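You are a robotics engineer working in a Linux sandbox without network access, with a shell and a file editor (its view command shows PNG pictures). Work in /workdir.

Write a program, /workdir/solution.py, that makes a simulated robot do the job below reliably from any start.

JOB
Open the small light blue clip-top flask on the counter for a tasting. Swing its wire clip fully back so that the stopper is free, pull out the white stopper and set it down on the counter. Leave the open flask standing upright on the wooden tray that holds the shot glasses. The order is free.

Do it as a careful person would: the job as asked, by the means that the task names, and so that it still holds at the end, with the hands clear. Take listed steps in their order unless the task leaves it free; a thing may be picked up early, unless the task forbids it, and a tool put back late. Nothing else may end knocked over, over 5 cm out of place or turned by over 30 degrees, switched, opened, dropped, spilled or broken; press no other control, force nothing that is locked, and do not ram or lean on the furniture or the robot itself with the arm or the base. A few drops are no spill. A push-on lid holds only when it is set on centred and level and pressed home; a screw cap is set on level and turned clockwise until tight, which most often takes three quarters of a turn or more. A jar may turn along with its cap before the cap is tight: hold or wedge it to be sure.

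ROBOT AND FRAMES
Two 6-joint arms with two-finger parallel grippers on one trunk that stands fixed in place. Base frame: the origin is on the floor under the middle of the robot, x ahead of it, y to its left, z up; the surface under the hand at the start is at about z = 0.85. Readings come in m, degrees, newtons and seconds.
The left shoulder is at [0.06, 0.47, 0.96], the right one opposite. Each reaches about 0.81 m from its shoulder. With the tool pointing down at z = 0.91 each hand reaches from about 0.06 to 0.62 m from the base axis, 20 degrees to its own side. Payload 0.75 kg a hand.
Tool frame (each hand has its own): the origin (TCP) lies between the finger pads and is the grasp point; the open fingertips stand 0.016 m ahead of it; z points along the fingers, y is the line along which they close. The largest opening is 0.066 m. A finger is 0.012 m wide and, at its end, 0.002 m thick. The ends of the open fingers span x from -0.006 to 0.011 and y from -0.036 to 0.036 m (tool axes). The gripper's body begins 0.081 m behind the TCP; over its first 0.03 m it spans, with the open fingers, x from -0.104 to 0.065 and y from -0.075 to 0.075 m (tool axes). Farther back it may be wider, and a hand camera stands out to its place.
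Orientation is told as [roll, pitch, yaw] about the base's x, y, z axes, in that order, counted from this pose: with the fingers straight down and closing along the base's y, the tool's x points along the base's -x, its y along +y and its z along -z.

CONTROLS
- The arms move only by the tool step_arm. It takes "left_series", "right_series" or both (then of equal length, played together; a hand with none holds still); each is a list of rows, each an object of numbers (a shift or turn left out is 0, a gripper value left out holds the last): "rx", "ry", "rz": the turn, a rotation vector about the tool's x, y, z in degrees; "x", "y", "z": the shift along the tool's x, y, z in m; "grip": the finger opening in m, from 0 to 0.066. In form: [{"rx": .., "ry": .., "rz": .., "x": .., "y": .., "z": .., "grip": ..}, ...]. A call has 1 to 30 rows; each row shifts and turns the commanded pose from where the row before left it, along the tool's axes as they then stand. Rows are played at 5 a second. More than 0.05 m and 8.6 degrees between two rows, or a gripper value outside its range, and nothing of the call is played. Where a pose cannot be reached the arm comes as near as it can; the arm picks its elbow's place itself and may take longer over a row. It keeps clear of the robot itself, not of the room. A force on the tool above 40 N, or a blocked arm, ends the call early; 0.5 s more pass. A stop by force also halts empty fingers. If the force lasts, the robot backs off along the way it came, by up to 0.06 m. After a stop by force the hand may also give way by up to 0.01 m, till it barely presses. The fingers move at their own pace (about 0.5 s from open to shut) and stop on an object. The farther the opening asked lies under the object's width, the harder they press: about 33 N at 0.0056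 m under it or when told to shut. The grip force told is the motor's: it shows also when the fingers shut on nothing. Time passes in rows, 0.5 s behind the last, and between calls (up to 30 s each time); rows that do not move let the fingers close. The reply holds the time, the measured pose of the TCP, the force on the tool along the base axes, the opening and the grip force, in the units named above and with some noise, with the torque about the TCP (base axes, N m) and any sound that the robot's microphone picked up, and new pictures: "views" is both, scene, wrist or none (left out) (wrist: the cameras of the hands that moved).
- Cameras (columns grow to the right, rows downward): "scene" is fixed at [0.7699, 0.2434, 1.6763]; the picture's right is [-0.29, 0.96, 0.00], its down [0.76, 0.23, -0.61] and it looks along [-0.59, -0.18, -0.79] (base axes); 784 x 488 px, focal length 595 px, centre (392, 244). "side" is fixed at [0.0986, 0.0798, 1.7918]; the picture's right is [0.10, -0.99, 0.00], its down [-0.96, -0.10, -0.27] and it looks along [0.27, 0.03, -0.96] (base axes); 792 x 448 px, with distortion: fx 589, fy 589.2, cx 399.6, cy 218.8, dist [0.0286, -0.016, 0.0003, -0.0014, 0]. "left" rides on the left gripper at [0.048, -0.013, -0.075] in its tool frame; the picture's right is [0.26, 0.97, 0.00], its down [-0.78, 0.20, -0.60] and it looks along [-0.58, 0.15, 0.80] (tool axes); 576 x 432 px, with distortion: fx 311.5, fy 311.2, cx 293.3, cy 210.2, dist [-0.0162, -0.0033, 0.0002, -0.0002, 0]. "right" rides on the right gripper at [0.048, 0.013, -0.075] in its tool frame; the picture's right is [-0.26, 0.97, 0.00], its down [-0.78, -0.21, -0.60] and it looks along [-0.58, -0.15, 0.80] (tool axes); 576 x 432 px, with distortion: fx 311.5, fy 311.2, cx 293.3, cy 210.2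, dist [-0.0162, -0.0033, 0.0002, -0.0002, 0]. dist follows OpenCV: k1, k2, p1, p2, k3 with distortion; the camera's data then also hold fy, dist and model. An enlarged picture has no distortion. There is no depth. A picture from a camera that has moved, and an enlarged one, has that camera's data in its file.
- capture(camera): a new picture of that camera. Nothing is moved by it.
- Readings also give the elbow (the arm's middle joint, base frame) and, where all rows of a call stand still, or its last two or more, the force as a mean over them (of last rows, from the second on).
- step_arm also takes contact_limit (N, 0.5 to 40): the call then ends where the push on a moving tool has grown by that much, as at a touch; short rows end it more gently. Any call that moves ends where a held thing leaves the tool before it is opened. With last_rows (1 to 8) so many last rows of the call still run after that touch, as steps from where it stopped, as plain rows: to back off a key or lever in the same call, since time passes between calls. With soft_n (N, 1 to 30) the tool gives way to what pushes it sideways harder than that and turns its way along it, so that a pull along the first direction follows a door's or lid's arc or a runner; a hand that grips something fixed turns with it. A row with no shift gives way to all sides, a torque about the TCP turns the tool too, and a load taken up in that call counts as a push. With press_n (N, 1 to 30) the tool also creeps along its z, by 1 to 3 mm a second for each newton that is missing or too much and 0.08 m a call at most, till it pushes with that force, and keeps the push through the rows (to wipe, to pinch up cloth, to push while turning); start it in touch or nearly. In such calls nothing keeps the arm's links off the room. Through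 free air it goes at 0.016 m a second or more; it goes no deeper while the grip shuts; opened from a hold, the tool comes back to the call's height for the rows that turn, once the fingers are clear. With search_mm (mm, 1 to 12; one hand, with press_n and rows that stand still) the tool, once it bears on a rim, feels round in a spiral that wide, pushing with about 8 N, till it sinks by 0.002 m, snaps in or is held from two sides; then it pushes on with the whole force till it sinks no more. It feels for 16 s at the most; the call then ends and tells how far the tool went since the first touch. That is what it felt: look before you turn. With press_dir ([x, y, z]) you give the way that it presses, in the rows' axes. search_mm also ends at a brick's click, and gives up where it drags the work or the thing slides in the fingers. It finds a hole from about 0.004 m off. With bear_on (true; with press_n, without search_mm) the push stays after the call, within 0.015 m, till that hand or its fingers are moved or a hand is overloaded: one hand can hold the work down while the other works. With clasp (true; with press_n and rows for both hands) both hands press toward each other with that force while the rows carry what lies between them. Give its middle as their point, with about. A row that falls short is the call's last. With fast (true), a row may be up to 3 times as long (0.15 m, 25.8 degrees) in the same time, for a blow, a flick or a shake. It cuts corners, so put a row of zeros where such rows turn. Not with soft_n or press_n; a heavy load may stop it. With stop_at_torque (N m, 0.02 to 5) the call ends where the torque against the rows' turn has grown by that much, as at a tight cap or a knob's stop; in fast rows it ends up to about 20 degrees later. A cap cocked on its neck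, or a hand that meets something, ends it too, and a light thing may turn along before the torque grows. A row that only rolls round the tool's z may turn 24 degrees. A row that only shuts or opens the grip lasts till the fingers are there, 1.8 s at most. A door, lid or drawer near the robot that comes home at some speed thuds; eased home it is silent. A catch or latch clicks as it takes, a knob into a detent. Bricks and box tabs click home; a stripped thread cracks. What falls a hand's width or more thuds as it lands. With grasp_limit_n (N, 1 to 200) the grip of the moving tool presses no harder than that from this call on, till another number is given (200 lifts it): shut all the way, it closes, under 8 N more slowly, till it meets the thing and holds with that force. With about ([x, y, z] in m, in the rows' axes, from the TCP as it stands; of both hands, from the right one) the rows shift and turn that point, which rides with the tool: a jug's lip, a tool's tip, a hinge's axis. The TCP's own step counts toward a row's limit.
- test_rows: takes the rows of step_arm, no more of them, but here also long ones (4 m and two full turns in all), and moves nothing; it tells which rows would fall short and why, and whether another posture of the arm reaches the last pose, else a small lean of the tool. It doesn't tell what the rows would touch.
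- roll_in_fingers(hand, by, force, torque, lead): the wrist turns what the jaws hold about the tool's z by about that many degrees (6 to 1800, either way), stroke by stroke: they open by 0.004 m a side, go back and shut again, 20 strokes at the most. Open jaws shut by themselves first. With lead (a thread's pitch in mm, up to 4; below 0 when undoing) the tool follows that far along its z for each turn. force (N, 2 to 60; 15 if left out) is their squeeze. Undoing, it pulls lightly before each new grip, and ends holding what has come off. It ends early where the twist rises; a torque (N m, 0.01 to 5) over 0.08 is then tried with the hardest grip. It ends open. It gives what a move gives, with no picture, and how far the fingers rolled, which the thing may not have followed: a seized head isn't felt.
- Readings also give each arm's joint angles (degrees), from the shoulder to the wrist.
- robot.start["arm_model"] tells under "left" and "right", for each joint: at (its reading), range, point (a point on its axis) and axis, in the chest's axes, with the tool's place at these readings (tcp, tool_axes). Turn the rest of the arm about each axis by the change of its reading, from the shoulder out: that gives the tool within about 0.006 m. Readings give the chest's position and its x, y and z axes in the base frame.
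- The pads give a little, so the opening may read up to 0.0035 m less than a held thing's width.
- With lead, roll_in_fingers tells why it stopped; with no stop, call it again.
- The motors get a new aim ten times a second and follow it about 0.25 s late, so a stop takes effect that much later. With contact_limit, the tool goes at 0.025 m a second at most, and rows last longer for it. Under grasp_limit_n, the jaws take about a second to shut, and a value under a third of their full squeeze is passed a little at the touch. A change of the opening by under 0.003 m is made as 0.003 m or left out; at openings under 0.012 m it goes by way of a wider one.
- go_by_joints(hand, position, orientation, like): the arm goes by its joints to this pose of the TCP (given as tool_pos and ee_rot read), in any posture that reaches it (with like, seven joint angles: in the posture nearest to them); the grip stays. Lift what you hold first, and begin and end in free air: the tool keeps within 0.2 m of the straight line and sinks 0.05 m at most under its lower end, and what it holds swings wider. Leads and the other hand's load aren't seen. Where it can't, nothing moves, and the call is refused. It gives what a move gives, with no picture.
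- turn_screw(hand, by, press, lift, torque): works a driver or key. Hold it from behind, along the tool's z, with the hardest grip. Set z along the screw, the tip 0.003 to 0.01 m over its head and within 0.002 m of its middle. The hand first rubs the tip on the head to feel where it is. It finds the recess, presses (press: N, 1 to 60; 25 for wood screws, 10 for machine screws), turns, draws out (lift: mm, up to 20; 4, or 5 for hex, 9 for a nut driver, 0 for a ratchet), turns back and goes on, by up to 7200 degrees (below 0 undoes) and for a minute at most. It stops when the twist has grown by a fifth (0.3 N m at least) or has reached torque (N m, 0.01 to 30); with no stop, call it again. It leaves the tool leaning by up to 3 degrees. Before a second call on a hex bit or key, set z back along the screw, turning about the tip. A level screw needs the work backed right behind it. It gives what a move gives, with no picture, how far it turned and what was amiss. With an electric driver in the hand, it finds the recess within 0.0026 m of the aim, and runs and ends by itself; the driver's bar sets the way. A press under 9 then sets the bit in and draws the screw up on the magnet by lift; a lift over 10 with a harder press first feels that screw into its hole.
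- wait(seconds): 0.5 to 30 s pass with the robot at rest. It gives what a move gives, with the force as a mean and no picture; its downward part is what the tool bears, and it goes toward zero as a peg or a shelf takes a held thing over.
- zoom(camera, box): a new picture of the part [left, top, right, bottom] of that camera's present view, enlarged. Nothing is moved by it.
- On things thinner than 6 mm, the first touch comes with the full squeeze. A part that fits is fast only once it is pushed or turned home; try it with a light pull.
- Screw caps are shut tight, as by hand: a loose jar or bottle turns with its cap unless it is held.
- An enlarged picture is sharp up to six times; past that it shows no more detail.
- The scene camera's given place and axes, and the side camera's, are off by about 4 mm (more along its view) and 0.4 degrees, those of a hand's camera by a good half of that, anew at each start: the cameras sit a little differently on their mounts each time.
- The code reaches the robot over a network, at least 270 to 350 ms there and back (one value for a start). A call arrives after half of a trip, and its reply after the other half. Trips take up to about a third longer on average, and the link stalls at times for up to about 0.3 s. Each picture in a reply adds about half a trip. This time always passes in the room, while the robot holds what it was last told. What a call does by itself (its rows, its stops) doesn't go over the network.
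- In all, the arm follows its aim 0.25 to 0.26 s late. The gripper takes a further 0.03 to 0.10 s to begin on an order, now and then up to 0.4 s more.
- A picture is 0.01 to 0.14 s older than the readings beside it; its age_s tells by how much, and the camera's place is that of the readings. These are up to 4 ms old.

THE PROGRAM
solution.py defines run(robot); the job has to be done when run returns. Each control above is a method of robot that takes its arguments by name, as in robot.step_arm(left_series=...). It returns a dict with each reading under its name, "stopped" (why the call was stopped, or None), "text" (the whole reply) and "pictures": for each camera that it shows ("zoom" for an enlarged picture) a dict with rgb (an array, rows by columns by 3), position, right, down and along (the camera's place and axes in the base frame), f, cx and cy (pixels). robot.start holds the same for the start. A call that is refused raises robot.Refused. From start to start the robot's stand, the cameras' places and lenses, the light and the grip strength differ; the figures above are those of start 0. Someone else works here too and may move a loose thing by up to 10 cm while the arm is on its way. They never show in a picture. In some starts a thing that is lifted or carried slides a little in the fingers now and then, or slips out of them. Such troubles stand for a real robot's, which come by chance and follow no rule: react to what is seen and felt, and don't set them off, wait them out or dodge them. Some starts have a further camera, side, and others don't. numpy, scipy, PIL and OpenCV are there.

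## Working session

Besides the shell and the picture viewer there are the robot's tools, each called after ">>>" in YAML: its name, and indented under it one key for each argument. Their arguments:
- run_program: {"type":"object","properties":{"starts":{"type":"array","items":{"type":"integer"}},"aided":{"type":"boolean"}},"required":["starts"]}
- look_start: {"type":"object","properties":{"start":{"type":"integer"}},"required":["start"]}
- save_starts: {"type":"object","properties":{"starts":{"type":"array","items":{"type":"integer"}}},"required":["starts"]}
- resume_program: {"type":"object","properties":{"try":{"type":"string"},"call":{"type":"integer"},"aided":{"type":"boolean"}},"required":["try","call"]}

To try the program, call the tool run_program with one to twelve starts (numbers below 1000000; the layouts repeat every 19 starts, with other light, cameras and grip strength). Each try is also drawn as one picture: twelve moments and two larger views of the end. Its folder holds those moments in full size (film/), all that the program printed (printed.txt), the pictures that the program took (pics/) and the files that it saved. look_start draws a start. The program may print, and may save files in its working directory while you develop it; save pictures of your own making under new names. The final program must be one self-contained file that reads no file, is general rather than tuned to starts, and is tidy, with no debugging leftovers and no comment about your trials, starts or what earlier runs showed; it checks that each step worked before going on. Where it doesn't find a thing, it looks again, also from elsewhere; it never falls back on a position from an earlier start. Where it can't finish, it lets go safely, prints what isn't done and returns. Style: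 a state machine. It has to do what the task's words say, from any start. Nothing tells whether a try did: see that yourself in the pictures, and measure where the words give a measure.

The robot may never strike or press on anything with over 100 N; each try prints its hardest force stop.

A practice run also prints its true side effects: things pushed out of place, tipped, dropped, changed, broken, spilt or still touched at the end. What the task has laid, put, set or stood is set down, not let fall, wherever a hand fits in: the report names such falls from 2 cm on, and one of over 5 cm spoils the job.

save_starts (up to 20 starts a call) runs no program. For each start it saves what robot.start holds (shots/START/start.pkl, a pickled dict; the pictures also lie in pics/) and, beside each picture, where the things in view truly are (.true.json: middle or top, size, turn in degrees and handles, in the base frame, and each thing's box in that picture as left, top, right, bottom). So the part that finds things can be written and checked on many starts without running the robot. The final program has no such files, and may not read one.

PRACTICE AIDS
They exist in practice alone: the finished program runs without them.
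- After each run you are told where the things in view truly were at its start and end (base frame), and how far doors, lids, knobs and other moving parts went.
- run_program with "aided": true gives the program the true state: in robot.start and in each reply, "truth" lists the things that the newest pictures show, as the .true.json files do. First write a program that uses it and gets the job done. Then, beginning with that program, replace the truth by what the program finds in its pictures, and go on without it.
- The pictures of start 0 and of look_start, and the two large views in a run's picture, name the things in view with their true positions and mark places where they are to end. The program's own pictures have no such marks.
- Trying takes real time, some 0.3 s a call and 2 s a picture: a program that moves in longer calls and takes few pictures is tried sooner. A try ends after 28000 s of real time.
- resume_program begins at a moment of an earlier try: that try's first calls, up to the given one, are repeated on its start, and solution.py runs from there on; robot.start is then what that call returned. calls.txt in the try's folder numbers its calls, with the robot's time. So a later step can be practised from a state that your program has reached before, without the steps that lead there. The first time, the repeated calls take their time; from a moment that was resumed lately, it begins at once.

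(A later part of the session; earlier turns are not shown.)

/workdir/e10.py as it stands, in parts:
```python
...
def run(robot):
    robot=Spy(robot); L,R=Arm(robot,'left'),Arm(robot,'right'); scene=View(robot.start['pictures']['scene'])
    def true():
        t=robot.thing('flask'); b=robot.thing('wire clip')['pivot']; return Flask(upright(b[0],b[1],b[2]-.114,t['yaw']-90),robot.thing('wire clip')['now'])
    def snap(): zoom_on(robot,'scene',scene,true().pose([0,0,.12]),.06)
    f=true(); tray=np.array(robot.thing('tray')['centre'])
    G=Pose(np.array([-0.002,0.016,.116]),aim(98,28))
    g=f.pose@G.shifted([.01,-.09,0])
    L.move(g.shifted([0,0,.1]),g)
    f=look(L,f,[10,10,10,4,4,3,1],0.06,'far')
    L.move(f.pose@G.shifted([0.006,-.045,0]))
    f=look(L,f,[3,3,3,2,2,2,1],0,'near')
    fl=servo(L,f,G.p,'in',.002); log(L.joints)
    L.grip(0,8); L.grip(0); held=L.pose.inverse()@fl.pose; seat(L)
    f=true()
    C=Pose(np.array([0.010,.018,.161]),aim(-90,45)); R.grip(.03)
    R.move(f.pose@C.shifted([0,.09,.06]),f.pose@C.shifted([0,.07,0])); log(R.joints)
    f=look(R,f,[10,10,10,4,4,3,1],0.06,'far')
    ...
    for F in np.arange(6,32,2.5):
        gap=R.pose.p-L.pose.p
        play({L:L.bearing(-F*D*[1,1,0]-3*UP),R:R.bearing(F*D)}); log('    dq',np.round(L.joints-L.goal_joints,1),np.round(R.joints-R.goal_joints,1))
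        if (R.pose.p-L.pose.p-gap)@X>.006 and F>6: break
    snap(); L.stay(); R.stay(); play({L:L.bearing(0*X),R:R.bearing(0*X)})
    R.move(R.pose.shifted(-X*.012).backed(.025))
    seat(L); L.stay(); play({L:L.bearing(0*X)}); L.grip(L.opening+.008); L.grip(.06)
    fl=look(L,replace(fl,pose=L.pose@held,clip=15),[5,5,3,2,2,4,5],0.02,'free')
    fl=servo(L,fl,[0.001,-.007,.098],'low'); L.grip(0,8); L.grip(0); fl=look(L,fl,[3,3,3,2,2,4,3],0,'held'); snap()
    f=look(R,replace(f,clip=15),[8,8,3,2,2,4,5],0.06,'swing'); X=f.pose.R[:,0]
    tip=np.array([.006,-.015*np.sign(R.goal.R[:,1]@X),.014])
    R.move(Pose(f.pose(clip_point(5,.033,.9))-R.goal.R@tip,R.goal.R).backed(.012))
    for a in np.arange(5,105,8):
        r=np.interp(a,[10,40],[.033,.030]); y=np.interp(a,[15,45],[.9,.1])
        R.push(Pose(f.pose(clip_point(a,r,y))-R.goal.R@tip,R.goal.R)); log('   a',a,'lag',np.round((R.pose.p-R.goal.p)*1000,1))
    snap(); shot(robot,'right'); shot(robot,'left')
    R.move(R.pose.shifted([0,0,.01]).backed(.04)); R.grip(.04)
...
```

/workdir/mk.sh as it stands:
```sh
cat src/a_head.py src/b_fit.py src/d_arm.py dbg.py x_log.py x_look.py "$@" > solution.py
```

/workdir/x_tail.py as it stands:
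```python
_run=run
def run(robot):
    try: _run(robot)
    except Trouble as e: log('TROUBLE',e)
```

```bash
cd /workdir && cut -c1-150 runs/016_start3/log.txt | sed -n '18,200p' | grep -v '^   lag\|dq' | sed 's/ y-9. t[01]//' | awk 'NR<85 || NR>93'
```

```text
   look in dtop [ 1.5  1.6 -0.5] drot [ 0.3 -0.3  1.2] [0.45 0.68 0.43] clip 0 top in tool [-1.2 -9.8 33.9]
23 t38 R4 [374 -78 1005] F[-11 -11 -2] w29.9 g0.0 | f[387 -61 920] c-0.0 s[391 -62 992] 
24 t40 R2 [373 -78 1005] F[16 11 2] w30.2 g0.2 | f[387 -61 920] c-0.0 s[391 -62 992] 
25 t41 R2 [372 -79 1005] F[17 10 1] w30.2 g1.1 | f[387 -61 920] c0.0 s[391 -62 992] 
27 t43 L4 [394 -72 967] F[-11 6 1] w15.5 g32.1 R4 [371 -78 1005] F[10 2 2] w30.6 g2.2 | f[387 -61 920] c0.1 s[391 -62 992] 
28 t44 L3 [395 -72 968] F[-6 -0 1] w15.1 g31.7 R3 [370 -78 1005] F[4 -2 -0] w31.0 g3.0 | f[390 -61 920] y-92 t3 c0.1 s[390 -61 992] 
29 t46 L3 [396 -71 968] F[-11 4 3] w15.1 g31.3 R3 [369 -78 1005] F[9 1 3] w31.3 g4.0 | f[391 -61 920] y-92 t3 c0.1 s[390 -61 992] 
30 t47 L3 [396 -71 968] F[-17 6 3] w15.1 g32.0 R3 [369 -78 1005] F[10 -2 1] w31.7 g5.2 | f[391 -61 920] y-92 t3 c0.1 s[390 -60 992] 
31 t49 L3 [397 -71 968] F[-18 4 3] w15.1 g31.0 R3 [369 -79 1004] F[8 -8 -3] w32.0 g6.3 | f[393 -60 920] y-93 t5 c0.3 s[391 -60 992] 
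32 t50 L3 [397 -71 968] F[-26 10 1] w15.1 g31.6 R3 [369 -78 1004] F[17 0 1] w32.4 g8.4 | f[394 -60 920] y-93 t5 c0.3 s[391 -60 992] 
33 t52 L3 [398 -70 968] F[-23 4 3] w15.1 g31.0 R3 [369 -78 1004] F[20 -3 2] w32.8 g9.1 | f[395 -59 920] y-94 t6 c0.4 s[391 -59 992] 
34 t53 L3 [406 -66 968] F[-23 6 1] w15.1 g31.5 R3 [365 -76 1004] F[21 -2 4] w32.8 g9.2 | f[402 -54 920] y-97 t5 c18.6 s[400 -55 992] 
36 t56 L9 [408 -65 969] F[-0 2 -2] w15.1 g31.1 R9 [363 -75 1004] F[2 3 2] w29.9 g0.0 | f[404 -53 921] y-97 t4 c17.0 s[403 -54 992] 
37 t58 R3 [374 -89 1023] F[0 1 -9] w29.9 g0.1 | f[404 -53 921] y-97 t4 c16.9 s[403 -54 992] 
38 t59 L2 [408 -66 968] F[-2 1 6] w15.1 g31.0 | f[405 -54 920] y-97 t4 c16.9 s[403 -56 992] 
39 t60 L3 [409 -66 968] F[-4 4 -2] w15.1 g30.8 | f[405 -54 921] y-97 t4 c16.9 s[403 -56 992] 
40 t62 L2 [409 -66 968] F[-3 3 0] w23.0 g0.2 | f[407 -53 920] y-97 t2 c16.9 s[409 -53 992] 
41 t64 L2 [409 -66 968] F[-7 5 -2] w60.1 g0.0 | f[409 -53 920] c16.9 s[411 -53 992] 
   look free dtop [ 8.4  1.  -1. ] drot [ 0.9  2.2 -9.2] [0.69 0.52 0.45] clip 17 top in tool [-16.    7.9 -26.7]
44 t67 L5 [416 -42 946] F[13 -16 -5] w60.1 g0.1 | f[409 -53 920] c16.9 s[413 -53 991] 
45 t68 L2 [413 -41 949] F[15 -14 -5] w60.1 g0.0 | f[409 -53 920] c16.9 s[413 -53 991] 
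   look low dtop [-0.4 -0.2 -0.8] drot [-0.8 -0.9  0.6] [0.67 0.65 0.45] clip 17 top in tool [-43.8   1.2 -14.5]
48 t71 L2 [413 -42 950] F[-10 12 1] w60.1 g0.0 | f[409 -53 920] c16.9 s[413 -53 991] 
49 t72 L2 [415 -42 949] F[-14 13 2] w60.1 g0.1 | f[409 -53 920] c16.9 s[413 -53 991] 
   look low dtop [ 0.   0.2 -0.3] drot [-0.8 -0.4  0.3] [0.71 0.66 0.45] clip 17 top in tool [-43.   -0.2 -15.5]
52 t75 L2 [414 -42 948] F[-13 13 2] w60.1 g0.0 | f[409 -53 920] c16.9 s[413 -53 991] 
   look low dtop [-0.1 -0.4  0.5] drot [-0.7 -0.4 -0.3] [0.72 0.66 0.43] clip 17 top in tool [-44.7   0.4 -16.4]
55 t80 L2 [414 -43 948] F[-10 10 2] w27.7 g9.4 | f[411 -53 920] c16.9 s[416 -54 992] 
56 t81 L2 [414 -43 948] F[-10 10 1] w27.4 g32.1 | f[411 -53 920] c16.9 s[416 -54 992] 
   look held dtop [ 3.  -0.9  0. ] drot [0.5 0.9 1.8] [0.74 0.61 0.38] clip 17 top in tool [-45.3   3.1 -15.5]
   look swing dtop [25.4 10.3 -0.6] drot [ 0.1  0.  -5.6] [0.68 0.6  0.29] clip 21 top in tool [ -4.4 -35.7  48.5]
62 t86 R3 [390 -76 1018] F[-14 -10 -4] w29.9 g0.1 | f[411 -55 920] c16.9 s[416 -55 992] 
63 t88 R4 [393 -69 1008] F[-8 -8 1] w29.9 g0.0 | f[411 -55 920] c16.9 s[416 -55 992] 
   a 5 lag [2.4 0.2 1.6]
64 t89 R2 [389 -70 1005] F[16 10 2] w30.2 g0.4 | f[411 -55 920] c16.9 s[416 -55 992] 
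   a 13 lag [ 3.  -1.5  0.1]
65 t90 R2 [384 -68 1004] F[12 10 2] w29.9 g0.0 | f[411 -55 920] c21.7 s[416 -55 992] 
   a 21 lag [ 1.7 -1.2  1. ]
66 t92 R2 [380 -65 1001] F[13 10 2] w29.9 g0.0 | f[411 -55 920] c27.5 s[416 -55 992] 
   a 29 lag [ 1.5 -0.5  1.2]
67 t93 R2 [377 -63 996] F[4 2 6] w29.9 g0.1 | f[411 -55 920] c34.8 s[416 -55 992] 
   a 37 lag [ 1.1 -0.6 -0.1]
68 t94 R2 [375 -61 992] F[2 0 5] w29.9 g0.0 | f[411 -55 920] c41.6 s[416 -55 992] 
   a 45 lag [ 2.2 -1.1 -0.8]
69 t95 R2 [371 -61 988] F[15 12 0] w29.9 g0.0 | f[411 -55 920] c51.9 s[416 -55 992] 
   a 53 lag [ 1.1 -0.3 -2.1]
70 t96 R2 [370 -61 984] F[15 13 -0] w29.9 g0.1 | f[411 -55 920] c59.8 s[416 -55 992] 
   a 61 lag [ 1.3 -0.5 -1.8]
71 t98 R2 [368 -62 980] F[14 12 1] w29.9 g0.1 | f[411 -55 920] c68.2 s[416 -55 992] 
   a 69 lag [ 1.2 -0.3 -1.6]
72 t99 R2 [366 -62 977] F[4 2 6] w29.9 g0.1 | f[411 -55 920] c74.7 s[416 -55 992] 
   a 77 lag [ 0.9 -0.3 -0.7]
73 t100 R2 [366 -62 974] F[4 1 7] w29.9 g0.1 | f[411 -55 920] c82.5 s[415 -55 992] 
   a 85 lag [ 1.   0.  -0.3]
74 t102 R2 [366 -62 973] F[0 1 10] w29.5 g0.0 | f[411 -55 920] c82.6 s[415 -55 992] 
   a 93 lag [1.1 0.9 3.5]
75 t103 R2 [367 -62 973] F[4 3 14] w29.5 g0.1 | f[411 -55 920] c83.3 s[416 -55 992] 
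   a 101 lag [1.4 1.7 7.2]
79 t106 R5 [369 -88 1012] F[-0 2 -9] w29.9 g0.0 | f[411 -56 920] c85.0 s[415 -56 992] 
80 t108 R2 [369 -88 1013] F[7 5 -4] w40.0 g0.2 | f[411 -56 920] c85.0 s[415 -56 992] 
81 t109 R4 [407 -71 1022] F[-14 -9 -3] w40.0 g0.0 | f[411 -56 920] c85.0 s[415 -56 992] 
   look stopper dtop [-0.4 -5.2 -0.3] drot [1.  0.1 0.8] [0.52 0.67 0.47] clip 87 top in tool [13.4 -0.1 33.9]
84 t112 R4 [408 -59 1003] F[2 0 6] w40.0 g0.0 | f[411 -56 920] c85.0 s[415 -56 992] 
   look stopper dtop [-0.5  0.4  1.1] drot [ 1.6 -0.6  0.9] [0.52 0.56 0.48] clip 87 top in tool [ 7.8  1.2 11.3]
87 t115 R2 [407 -59 1001] F[15 11 -1] w40.0 g0.1 | f[411 -56 920] c85.0 s[415 -56 992] 
88 t116 R2 [408 -59 1005] F[0 1 -8] w40.0 g0.1 | f[411 -56 920] c85.0 s[415 -56 992] 
   look stopper dtop [ 0.3 -0.2 -0.5] drot [ 0.1 -0.1  0.5] [0.49 0.6  0.49] clip 87 top in tool [ 9.3  0.1 12.4]
91 t121 R2 [408 -59 1006] F[4 3 0] w18.7 g7.8 | f[411 -56 920] c84.9 s[414 -56 992] 
92 t122 R2 [408 -59 1006] F[5 3 -1] w18.0 g32.1 | f[411 -56 920] c84.9 s[414 -56 992] 
94 t124 L4 [415 -44 949] F[2 -2 3] w25.9 g27.1 R4 [409 -58 1008] F[8 5 0] w18.0 g31.6 | f[413 -56 921] c84.7 s[416 -56 993] 
95 t126 L3 [415 -44 949] F[-0 1 5] w25.9 g27.5 R3 [409 -58 1008] F[2 2 -4] w18.0 g31.1 | f[412 -56 921] c84.7 s[415 -56 993] 
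96 t127 L3 [414 -44 949] F[-1 0 6] w25.9 g27.6 R3 [408 -58 1007] F[-2 -1 -8] w18.0 g31.7 | f[411 -56 921] y-89 t0 c84.7 s[415 -56 992] 
97 t129 L3 [415 -44 949] F[0 0 9] w25.9 g26.9 R3 [409 -58 1008] F[0 -2 -9] w18.0 g31.4 | f[412 -56 922] y-89 t1 c84.3 s[415 -56 993] 
98 t130 L3 [415 -43 947] F[-0 -0 10] w25.9 g27.2 R3 [408 -53 1026] F[4 1 -7] w18.0 g31.0 | f[412 -56 920] y-89 t0 c84.3 s[415 -51 1012]  heard: pop
100 t133 L8 [416 -43 948] F[-4 3 2] w25.9 g26.8 R8 [408 -52 1037] F[4 4 4] w18.0 g31.6 | f[413 -56 920] y-89 t0 c84.3 s[415 -49 1023] 
101 t138 R22 [422 -215 908] F[2 1 7] w18.0 g31.9 | f[413 -56 920] y-89 t0 c84.3 s[433 -216 892] 
102 t140 R2 [421 -216 900] F[3 0 6] w18.0 g31.2 | f[413 -56 920] y-89 t0 c84.3 s[432 -217 884] 
103 t141 R2 [421 -216 897] F[3 1 6] w18.0 g31.0 | f[413 -56 920] y-89 t0 c84.4 s[432 -217 880] 
104 t142 R2 [420 -216 892] F[2 1 7] w18.0 g32.0 | f[413 -56 920] y-89 t0 c84.4 s[432 -218 875] 
105 t143 R2 [420 -216 888] F[4 2 6] w18.0 g31.2 | f[413 -56 920] y-89 t0 c84.4 s[432 -218 871] 
106 t144 R2 [420 -216 884] F[2 1 6] w18.0 g31.6 | f[413 -56 920] y-89 t0 c84.4 s[432 -218 867] 
107 t146 R2 [420 -216 880] F[3 1 6] w18.0 g30.9 | f[413 -56 920] y-89 t0 c84.4 s[432 -218 863] 
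108 t147 R2 [420 -216 876] F[2 1 5] w18.0 g31.3 | f[413 -56 920] y-89 t0 c84.4 s[432 -218 859] 
109 t148 R2 [421 -215 875] F[2 0 10] w18.0 g31.6 | f[413 -56 920] y-89 t0 c84.4 s[433 -218 858] 
119 t166 L2 [427 170 961] F[1 -2 5] w25.9 g26.7 | f[429 156 935] y-73 t1 c84.4 s[434 -217 858] 
120 t168 L2 [427 170 957] F[2 -2 5] w25.9 g27.3 | f[430 156 931] y-73 t1 c84.4 s[434 -217 858] 
121 t169 L2 [427 170 954] F[2 -2 7] w25.9 g27.2 | f[430 156 929] y-72 t1 c84.4 s[434 -217 858] 
122 t170 L2 [428 170 954] F[3 -2 8] w25.9 g26.7 | f[430 155 929] y-72 t0 c84.4 s[434 -217 858] 
124 t172 L3 [427 170 954] F[1 -1 -4] w25.9 g26.8 | f[430 155 929] y-72 t0 c84.4 s[434 -217 858] 
125 t173 L2 [427 170 954] F[1 1 -2] w33.8 g0.0 | f[430 155 929] y-72 t0 c84.4 s[434 -217 858] 
126 t175 L2 [426 170 954] F[1 2 -7] w65.9 g0.0 | f[430 155 929] y-72 t0 c84.4 s[434 -217 858] 
128 t177 L5 [402 212 958] F[15 -4 -5] w65.9 g0.1 | f[430 155 929] y-72 t0 c84.4 s[434 -217 858] 
129 t180 L8 [402 214 1056] F[-0 -1 -10] w65.9 g0.1 | f[430 155 929] y-72 t0 c84.4 s[434 -217 858] 
```

View /workdir/runs/016_start3/film.png

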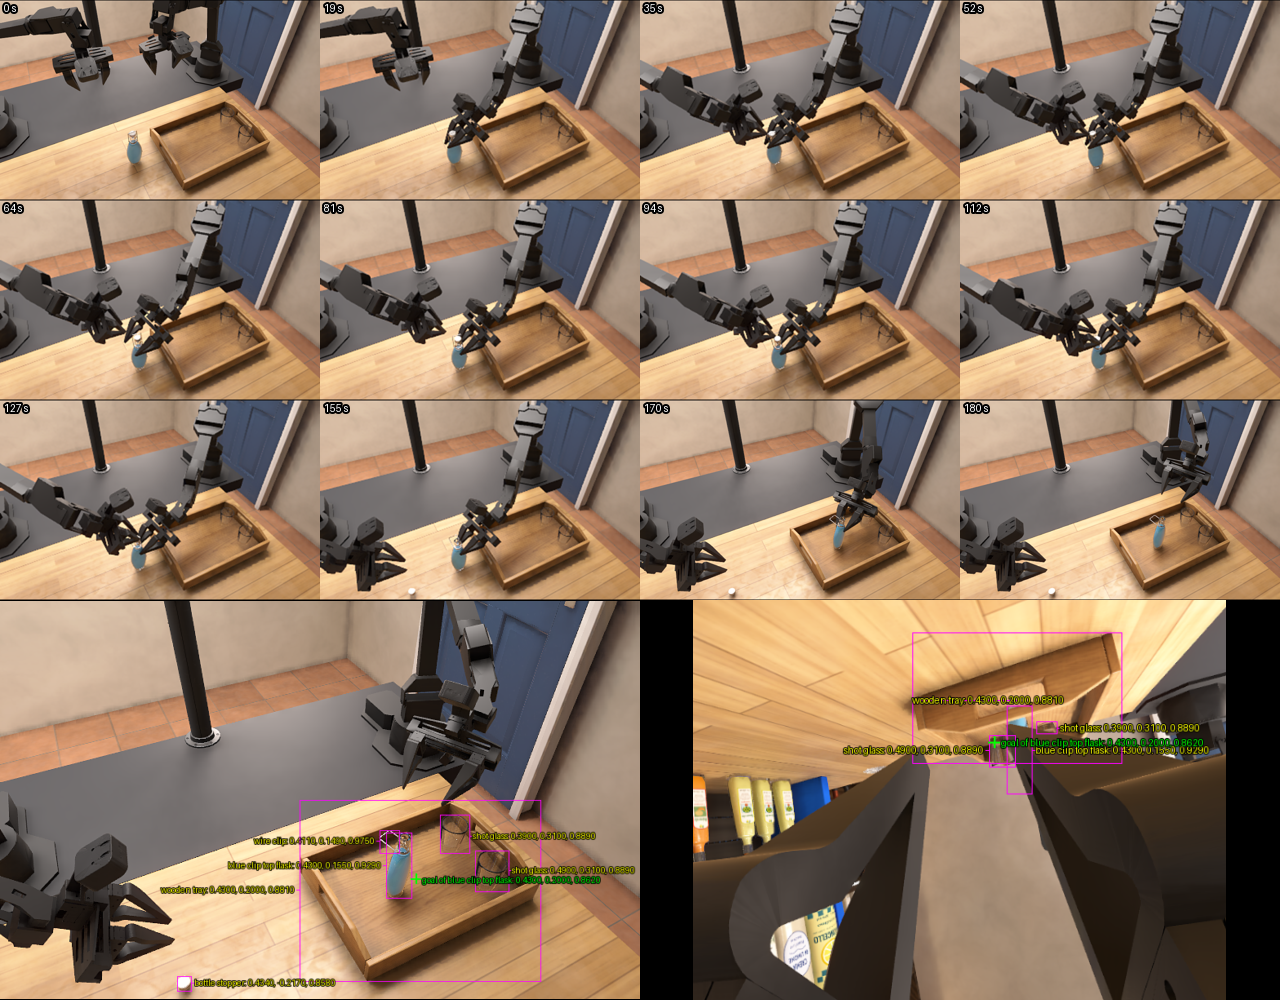

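```bash
cd /workdir && sed -i "s/\[0.001,-.007,.098\]/[0.001,-.008,.099]/; s/0.06,'far'/0.12,'far'/" e10.py && sh mk.sh e10.py x_tail.py
```

```text
(no output)
```

>>> run_program:
  starts: [0,1,2,4,5,6,7,8]
  aided: true

```text
start 0: the program ran to its end; ended at 156 s after 112 calls; force stops 1, the hardest at 40 N; side effects: flask blue tipped; flask blue is still touched; flask blue clip is still touched; picture: runs/017_start0/film.png
truly, at the start (base frame, m): wire clip middle [0.39, -0.06, 0.988], turned to 0.0 degrees (shut 0.0, open 85.0); blue clip top flask middle [0.386, -0.06, 0.92], turned -90.0 degrees; wooden tray middle [0.43, 0.2, 0.881], turned -90.0 degrees; bottle stopper middle [0.39, -0.06, 0.991], turned -90.0 degrees; shot glass middle [0.39, 0.31, 0.889], turned -90.0 degrees; shot glass middle [0.49, 0.31, 0.889], turned -90.0 degrees; certificate card middle [0.53, -0.36, 0.85], its own corners [[0.499, -0.293, 0.85], [0.485, -0.419, 0.85], [0.561, -0.427, 0.85], [0.574, -0.301, 0.85]], 100% lying open
truly, at the end (base frame, m): wire clip middle [0.383, -0.115, 0.991], turned to -0.0 degrees (shut 0.0, open 85.0); blue clip top flask middle [0.38, -0.068, 0.942], turned -80.0 degrees; wooden tray middle [0.43, 0.2, 0.881], turned -90.0 degrees; bottle stopper middle [0.383, -0.118, 0.994], turned -80.0 degrees; certificate card middle [0.53, -0.36, 0.85], its own corners [[0.499, -0.293, 0.85], [0.485, -0.419, 0.85], [0.561, -0.427, 0.85], [0.574, -0.301, 0.85]], 100% lying open; shot glass middle [0.39, 0.31, 0.889], turned -90.0 degrees; shot glass middle [0.49, 0.31, 0.889], turned -90.0 degrees; top base unit drawer middle [0.429, -0.405, 0.735], slid to 0.0 (shut 0.0, open 0.475); box lid middle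 [0.72, -0.34, 0.947], turned -95.0 degrees; gift box middle [0.72, -0.34, 0.898], turned -95.0 degrees; certificate card middle [0.55, -0.5, 0.85], its own corners [[0.508, -0.439, 0.85], [0.516, -0.566, 0.85], [0.592, -0.561, 0.85], [0.583, -0.434, 0.85]], 100% lying open
truly, parts that move: wire clip turns from 0 (shut) to 85 (open) degrees: 0 at the start, 0 to 0 on the way, -0 at the end; top base unit drawer slides from 0 (shut) to 475 (open) mm: 0 at the start, 0 to 0 on the way, 0 at the end

start 1: the program ran to its end; ended at 18 s after 11 calls; force stops 0; side effects: none; picture: runs/017_start1/film.png
truly, at the start (base frame, m): wire clip middle [0.49, -0.01, 0.988], turned to 0.0 degrees (shut 0.0, open 85.0); blue clip top flask middle [0.486, -0.01, 0.92], turned -90.0 degrees; wooden tray middle [0.53, 0.25, 0.881], turned -90.0 degrees; bottle stopper middle [0.49, -0.01, 0.991], turned -90.0 degrees; shot glass middle [0.49, 0.36, 0.889], turned -90.0 degrees
truly, at the end (base frame, m): wire clip middle [0.49, -0.01, 0.988], turned to 0.0 degrees (shut 0.0, open 85.0); blue clip top flask middle [0.486, -0.01, 0.92], turned -90.0 degrees; wooden tray middle [0.53, 0.25, 0.881], turned -90.0 degrees; bottle stopper middle [0.49, -0.01, 0.991], turned -90.0 degrees; certificate card middle [0.63, -0.31, 0.85], its own corners [[0.599, -0.243, 0.85], [0.585, -0.369, 0.85], [0.661, -0.377, 0.85], [0.674, -0.251, 0.85]], 100% lying open; shot glass middle [0.49, 0.36, 0.889], turned -90.0 degrees; top base unit drawer middle [0.529, -0.355, 0.735], slid to 0.0 (shut 0.0, open 0.475); shot glass middle [0.59, 0.36, 0.889], turned -90.0 degrees; box lid middle [0.82, -0.29, 0.947], turned -95.0 degrees; gift box middle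 [0.82, -0.29, 0.898], turned -95.0 degrees
truly, parts that move: wire clip turns from 0 (shut) to 85 (open) degrees: 0 at the start, 0 to 0 on the way, 0 at the end; top base unit drawer slides from 0 (shut) to 475 (open) mm: 0 at the start, 0 to 0 on the way, 0 at the end

start 2: the program ran to its end; ended at 68 s after 43 calls; force stops 1, the hardest at 40 N; side effects: flask blue is still touched; flask blue/cap is still touched; picture: runs/017_start2/film.png
truly, at the start (base frame, m): wire clip middle [0.44, -0.06, 0.988], turned to 0.0 degrees (shut 0.0, open 85.0); blue clip top flask middle [0.436, -0.06, 0.92], turned -90.0 degrees; wooden tray middle [0.48, 0.2, 0.881], turned -90.0 degrees; bottle stopper middle [0.44, -0.06, 0.991], turned -90.0 degrees; shot glass middle [0.44, 0.31, 0.889], turned -90.0 degrees; certificate card middle [0.58, -0.36, 0.85], its own corners [[0.549, -0.293, 0.85], [0.536, -0.419, 0.85], [0.611, -0.427, 0.85], [0.624, -0.301, 0.85]], 100% lying open; shot glass middle [0.54, 0.31, 0.889], turned -90.0 degrees
truly, at the end (base frame, m): wire clip middle [0.44, -0.053, 0.988], turned to 0.0 degrees (shut 0.0, open 85.0); blue clip top flask middle [0.441, -0.057, 0.921], turned -84.0 degrees; wooden tray middle [0.48, 0.2, 0.881], turned -90.0 degrees; bottle stopper middle [0.439, -0.053, 0.992], turned -84.0 degrees; certificate card middle [0.58, -0.36, 0.85], its own corners [[0.549, -0.293, 0.85], [0.536, -0.419, 0.85], [0.611, -0.427, 0.85], [0.624, -0.301, 0.85]], 100% lying open; shot glass middle [0.44, 0.31, 0.889], turned -90.0 degrees; shot glass middle [0.54, 0.31, 0.889], turned -90.0 degrees; box lid middle [0.77, -0.34, 0.947], turned -95.0 degrees; gift box middle [0.77,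 -0.34, 0.898], turned -95.0 degrees
truly, parts that move: wire clip turns from 0 (shut) to 85 (open) degrees: 0 at the start, 0 to 0 on the way, 0 at the end

start 4: the program ran to its end; ended at 55 s after 33 calls; force stops 1, the hardest at 40 N; side effects: flask blue is still touched; flask blue/cap is still touched; picture: runs/017_start4/film.png
truly, at the start (base frame, m): wire clip middle [0.49, -0.01, 0.988], turned to 0.0 degrees (shut 0.0, open 85.0); blue clip top flask middle [0.486, -0.01, 0.92], turned -90.0 degrees; wooden tray middle [0.53, 0.25, 0.881], turned -90.0 degrees; bottle stopper middle [0.49, -0.01, 0.991], turned -90.0 degrees; shot glass middle [0.49, 0.36, 0.889], turned -90.0 degrees
truly, at the end (base frame, m): wire clip middle [0.489, -0.009, 0.988], turned to 0.0 degrees (shut 0.0, open 85.0); blue clip top flask middle [0.491, -0.011, 0.92], turned -88.0 degrees; wooden tray middle [0.53, 0.25, 0.881], turned -90.0 degrees; bottle stopper middle [0.489, -0.009, 0.992], turned -88.0 degrees; certificate card middle [0.63, -0.31, 0.85], its own corners [[0.599, -0.243, 0.85], [0.586, -0.369, 0.85], [0.661, -0.377, 0.85], [0.674, -0.251, 0.85]], 100% lying open; shot glass middle [0.49, 0.36, 0.889], turned -90.0 degrees; shot glass middle [0.59, 0.36, 0.889], turned -90.0 degrees; box lid middle [0.82, -0.29, 0.947], turned -95.0 degrees; gift box middle [0.82, -0.29, 0.898], turned -95.0 degrees
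truly, parts that move: wire clip turns from 0 (shut) to 85 (open) degrees: 0 at the start, 0 to 0 on the way, 0 at the end; top base unit drawer slides from 0 (shut) to 475 (open) mm: 0 at the start, 0 to 0 on the way, 0 at the end

start 5: the program ran to its end; ended at 200 s after 141 calls; force stops 0; side effects: none; picture: runs/017_start5/film.png
truly, at the start (base frame, m): wire clip middle [0.44, -0.06, 0.988], turned to 0.0 degrees (shut 0.0, open 85.0); blue clip top flask middle [0.436, -0.06, 0.92], turned -90.0 degrees; wooden tray middle [0.48, 0.2, 0.881], turned -90.0 degrees; bottle stopper middle [0.44, -0.06, 0.991], turned -90.0 degrees; kitchen scale tare button middle [0.554, -0.805, 0.869], slid to -0.0 (shut 0.0, open 0.002); shot glass middle [0.44, 0.31, 0.889], turned -90.0 degrees; ceramic tasting cup middle [0.58, -0.6, 0.879], turned -90.0 degrees; kitchen scale middle [0.64, -0.75, 0.859], turned -90.0 degrees; shot glass middle [0.54, 0.31, 0.889], turned -90.0 degrees; funnel middle [0.58, -0.96, 0.912], turned -60.0 degrees; certificate card middle [0.6, -0.5, 0.85], its own corners [[0.558, -0.439, 0.85], [0.566, -0.566, 0.85], [0.642, -0.561, 0.85], [0.633, -0.434, 0.85]], 100% lying open
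truly, at the end (base frame, m): wire clip middle [0.458, 0.154, 0.982], turned to 66.7 degrees (shut 0.0, open 85.0); blue clip top flask middle [0.475, 0.162, 0.929], turned -66.0 degrees; wooden tray middle [0.48, 0.2, 0.881], turned -90.0 degrees; bottle stopper middle [0.444, -0.198, 0.858], turned -82.0 degrees; shot glass middle [0.44, 0.31, 0.889], turned -90.0 degrees; shot glass middle [0.54, 0.31, 0.889], turned -90.0 degrees; certificate card middle [0.58, -0.36, 0.85], its own corners [[0.549, -0.293, 0.85], [0.535, -0.419, 0.85], [0.611, -0.427, 0.85], [0.624, -0.301, 0.85]], 100% lying open; top base unit drawer middle [0.479, -0.405, 0.735], slid to 0.0 (shut 0.0, open 0.475); box lid middle [0.77, -0.34, 0.947], turned -95.0 degrees; certificate card middle [0.6, -0.5, 0.85], its own corners [[0.558, -0.439, 0.85], [0.566, -0.566, 0.85], [0.642, -0.561, 0.85], [0.633, -0.434, 0.85]], 100% lying open; gift box middle [0.77, -0.34, 0.898], turned -95.0 degrees; ceramic tasting cup middle [0.58, -0.6, 0.879], turned -90.0 degrees; second base unit drawer middle [0.479, -0.405, 0.601], slid to 0.0 (shut 0.0, open 0.475); rubber stamp middle [0.79, -0.475, 0.889], turned -90.0 degrees
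truly, parts that move: wire clip turns from 0 (shut) to 85 (open) degrees: 0 at the start, 0 to 69.9 on the way, 66.7 at the end; kitchen scale tare button slides from 0 (shut) to 2 (open) mm: -0 at the start, -0 to -0 on the way, -0 at the end; top base unit drawer slides from 0 (shut) to 475 (open) mm: 0 at the start, 0 to 0 on the way, 0 at the end; second base unit drawer slides from 0 (shut) to 475 (open) mm: 0 at the start, 0 to 0 on the way, 0 at the end

start 6: the program ran to its end; ended at 62 s after 37 calls; force stops 1, the hardest at 40 N; side effects: flask blue is still touched; flask blue/cap is still touched; picture: runs/017_start6/film.png
truly, at the start (base frame, m): wire clip middle [0.39, -0.06, 0.988], turned to 0.0 degrees (shut 0.0, open 85.0); blue clip top flask middle [0.386, -0.06, 0.92], turned -90.0 degrees; wooden tray middle [0.43, 0.2, 0.881], turned -90.0 degrees; bottle stopper middle [0.39, -0.06, 0.991], turned -90.0 degrees; kitchen scale tare button middle [0.504, -0.805, 0.869], slid to -0.0 (shut 0.0, open 0.002); shot glass middle [0.39, 0.31, 0.889], turned -90.0 degrees; ceramic tasting cup middle [0.53, -0.6, 0.879], turned -90.0 degrees; kitchen scale middle [0.59, -0.75, 0.859], turned -90.0 degrees; funnel middle [0.53, -0.96, 0.912], turned -60.0 degrees; shot glass middle [0.49, 0.31, 0.889], turned -90.0 degrees; certificate card middle [0.55, -0.5, 0.85], its own corners [[0.508, -0.439, 0.85], [0.516, -0.566, 0.85], [0.592, -0.561, 0.85], [0.583, -0.434, 0.85]], 100% lying open; screw cap middle [0.53, -1.1, 1.01], turned -90.0 degrees; second top base unit drawer middle [0.429, -0.955, 0.735], slid to 0.0 (shut 0.0, open 0.475)
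truly, at the end (base frame, m): wire clip middle [0.392, -0.06, 0.988], turned to 0.0 degrees (shut 0.0, open 85.0); blue clip top flask middle [0.394, -0.061, 0.92], turned -88.0 degrees; wooden tray middle [0.43, 0.2, 0.881], turned -90.0 degrees; bottle stopper middle [0.392, -0.06, 0.992], turned -88.0 degrees; certificate card middle [0.53, -0.36, 0.85], its own corners [[0.499, -0.293, 0.85], [0.485, -0.419, 0.85], [0.561, -0.427, 0.85], [0.574, -0.301, 0.85]], 100% lying open; shot glass middle [0.39, 0.31, 0.889], turned -90.0 degrees; shot glass middle [0.49, 0.31, 0.889], turned -90.0 degrees; top base unit drawer middle [0.429, -0.405, 0.735], slid to 0.0 (shut 0.0, open 0.475); box lid middle [0.72, -0.34, 0.947], turned -95.0 degrees; gift box middle [0.72, -0.34, 0.898], turned -95.0 degrees
truly, parts that move: wire clip turns from 0 (shut) to 85 (open) degrees: 0 at the start, 0 to 0 on the way, 0 at the end; kitchen scale tare button slides from 0 (shut) to 2 (open) mm: -0 at the start, -0 to -0 on the way, -0 at the end; second top base unit drawer slides from 0 (shut) to 475 (open) mm: 0 at the start, 0 to 0 on the way, 0 at the end; top base unit drawer slides from 0 (shut) to 475 (open) mm: 0 at the start, 0 to 0 on the way, 0 at the end

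start 7: the program ran to its end; ended at 137 s after 100 calls; force stops 1, the hardest at 40 N; side effects: flask blue is still touched; flask blue/cap is still touched; picture: runs/017_start7/film.png
truly, at the start (base frame, m): wire clip middle [0.49, -0.01, 0.988], turned to 0.0 degrees (shut 0.0, open 85.0); blue clip top flask middle [0.486, -0.01, 0.92], turned -90.0 degrees; wooden tray middle [0.53, 0.25, 0.881], turned -90.0 degrees; bottle stopper middle [0.49, -0.01, 0.991], turned -90.0 degrees; shot glass middle [0.49, 0.36, 0.889], turned -90.0 degrees
truly, at the end (base frame, m): wire clip middle [0.481, -0.051, 0.988], turned to 0.0 degrees (shut 0.0, open 85.0); blue clip top flask middle [0.48, -0.017, 0.929], turned -90.0 degrees; wooden tray middle [0.53, 0.25, 0.881], turned -90.0 degrees; bottle stopper middle [0.481, -0.053, 0.991], turned -90.0 degrees; certificate card middle [0.63, -0.31, 0.85], its own corners [[0.599, -0.243, 0.85], [0.586, -0.369, 0.85], [0.661, -0.377, 0.85], [0.674, -0.251, 0.85]], 100% lying open; shot glass middle [0.49, 0.36, 0.889], turned -90.0 degrees; shot glass middle [0.59, 0.36, 0.889], turned -90.0 degrees; box lid middle [0.82, -0.29, 0.947], turned -95.0 degrees; gift box middle [0.82, -0.29, 0.898], turned -95.0 degrees
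truly, parts that move: wire clip turns from 0 (shut) to 85 (open) degrees: 0 at the start, 0 to 0.1 on the way, 0 at the end; top base unit drawer slides from 0 (shut) to 475 (open) mm: 0 at the start, 0 to 0 on the way, 0 at the end

start 8: the program ran to its end; ended at 85 s after 60 calls; force stops 0; side effects: none; picture: runs/017_start8/film.png
truly, at the start (base frame, m): wire clip middle [0.44, -0.06, 0.988], turned to 0.0 degrees (shut 0.0, open 85.0); blue clip top flask middle [0.436, -0.06, 0.92], turned -90.0 degrees; wooden tray middle [0.48, 0.2, 0.881], turned -90.0 degrees; bottle stopper middle [0.44, -0.06, 0.991], turned -90.0 degrees; shot glass middle [0.44, 0.31, 0.889], turned -90.0 degrees; shot glass middle [0.54, 0.31, 0.889], turned -90.0 degrees
truly, at the end (base frame, m): wire clip middle [0.452, -0.05, 0.986], turned to 20.4 degrees (shut 0.0, open 85.0); blue clip top flask middle [0.457, -0.05, 0.92], turned -96.0 degrees; wooden tray middle [0.48, 0.2, 0.881], turned -90.0 degrees; bottle stopper middle [0.461, -0.051, 0.991], turned -96.0 degrees; certificate card middle [0.58, -0.36, 0.85], its own corners [[0.549, -0.293, 0.85], [0.535, -0.419, 0.85], [0.611, -0.427, 0.85], [0.624, -0.301, 0.85]], 100% lying open; shot glass middle [0.44, 0.31, 0.889], turned -90.0 degrees; shot glass middle [0.54, 0.31, 0.889], turned -90.0 degrees; top base unit drawer middle [0.479, -0.405, 0.735], slid to 0.0 (shut 0.0, open 0.475); box lid middle [0.77, -0.34, 0.947], turned -95.0 degrees; gift box middle [0.77, -0.34, 0.898], turned -95.0 degrees
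truly, parts that move: wire clip turns from 0 (shut) to 85 (open) degrees: 0 at the start, 0 to 21.1 on the way, 20.4 at the end; top base unit drawer slides from 0 (shut) to 475 (open) mm: 0 at the start, 0 to 0 on the way, 0 at the end
```

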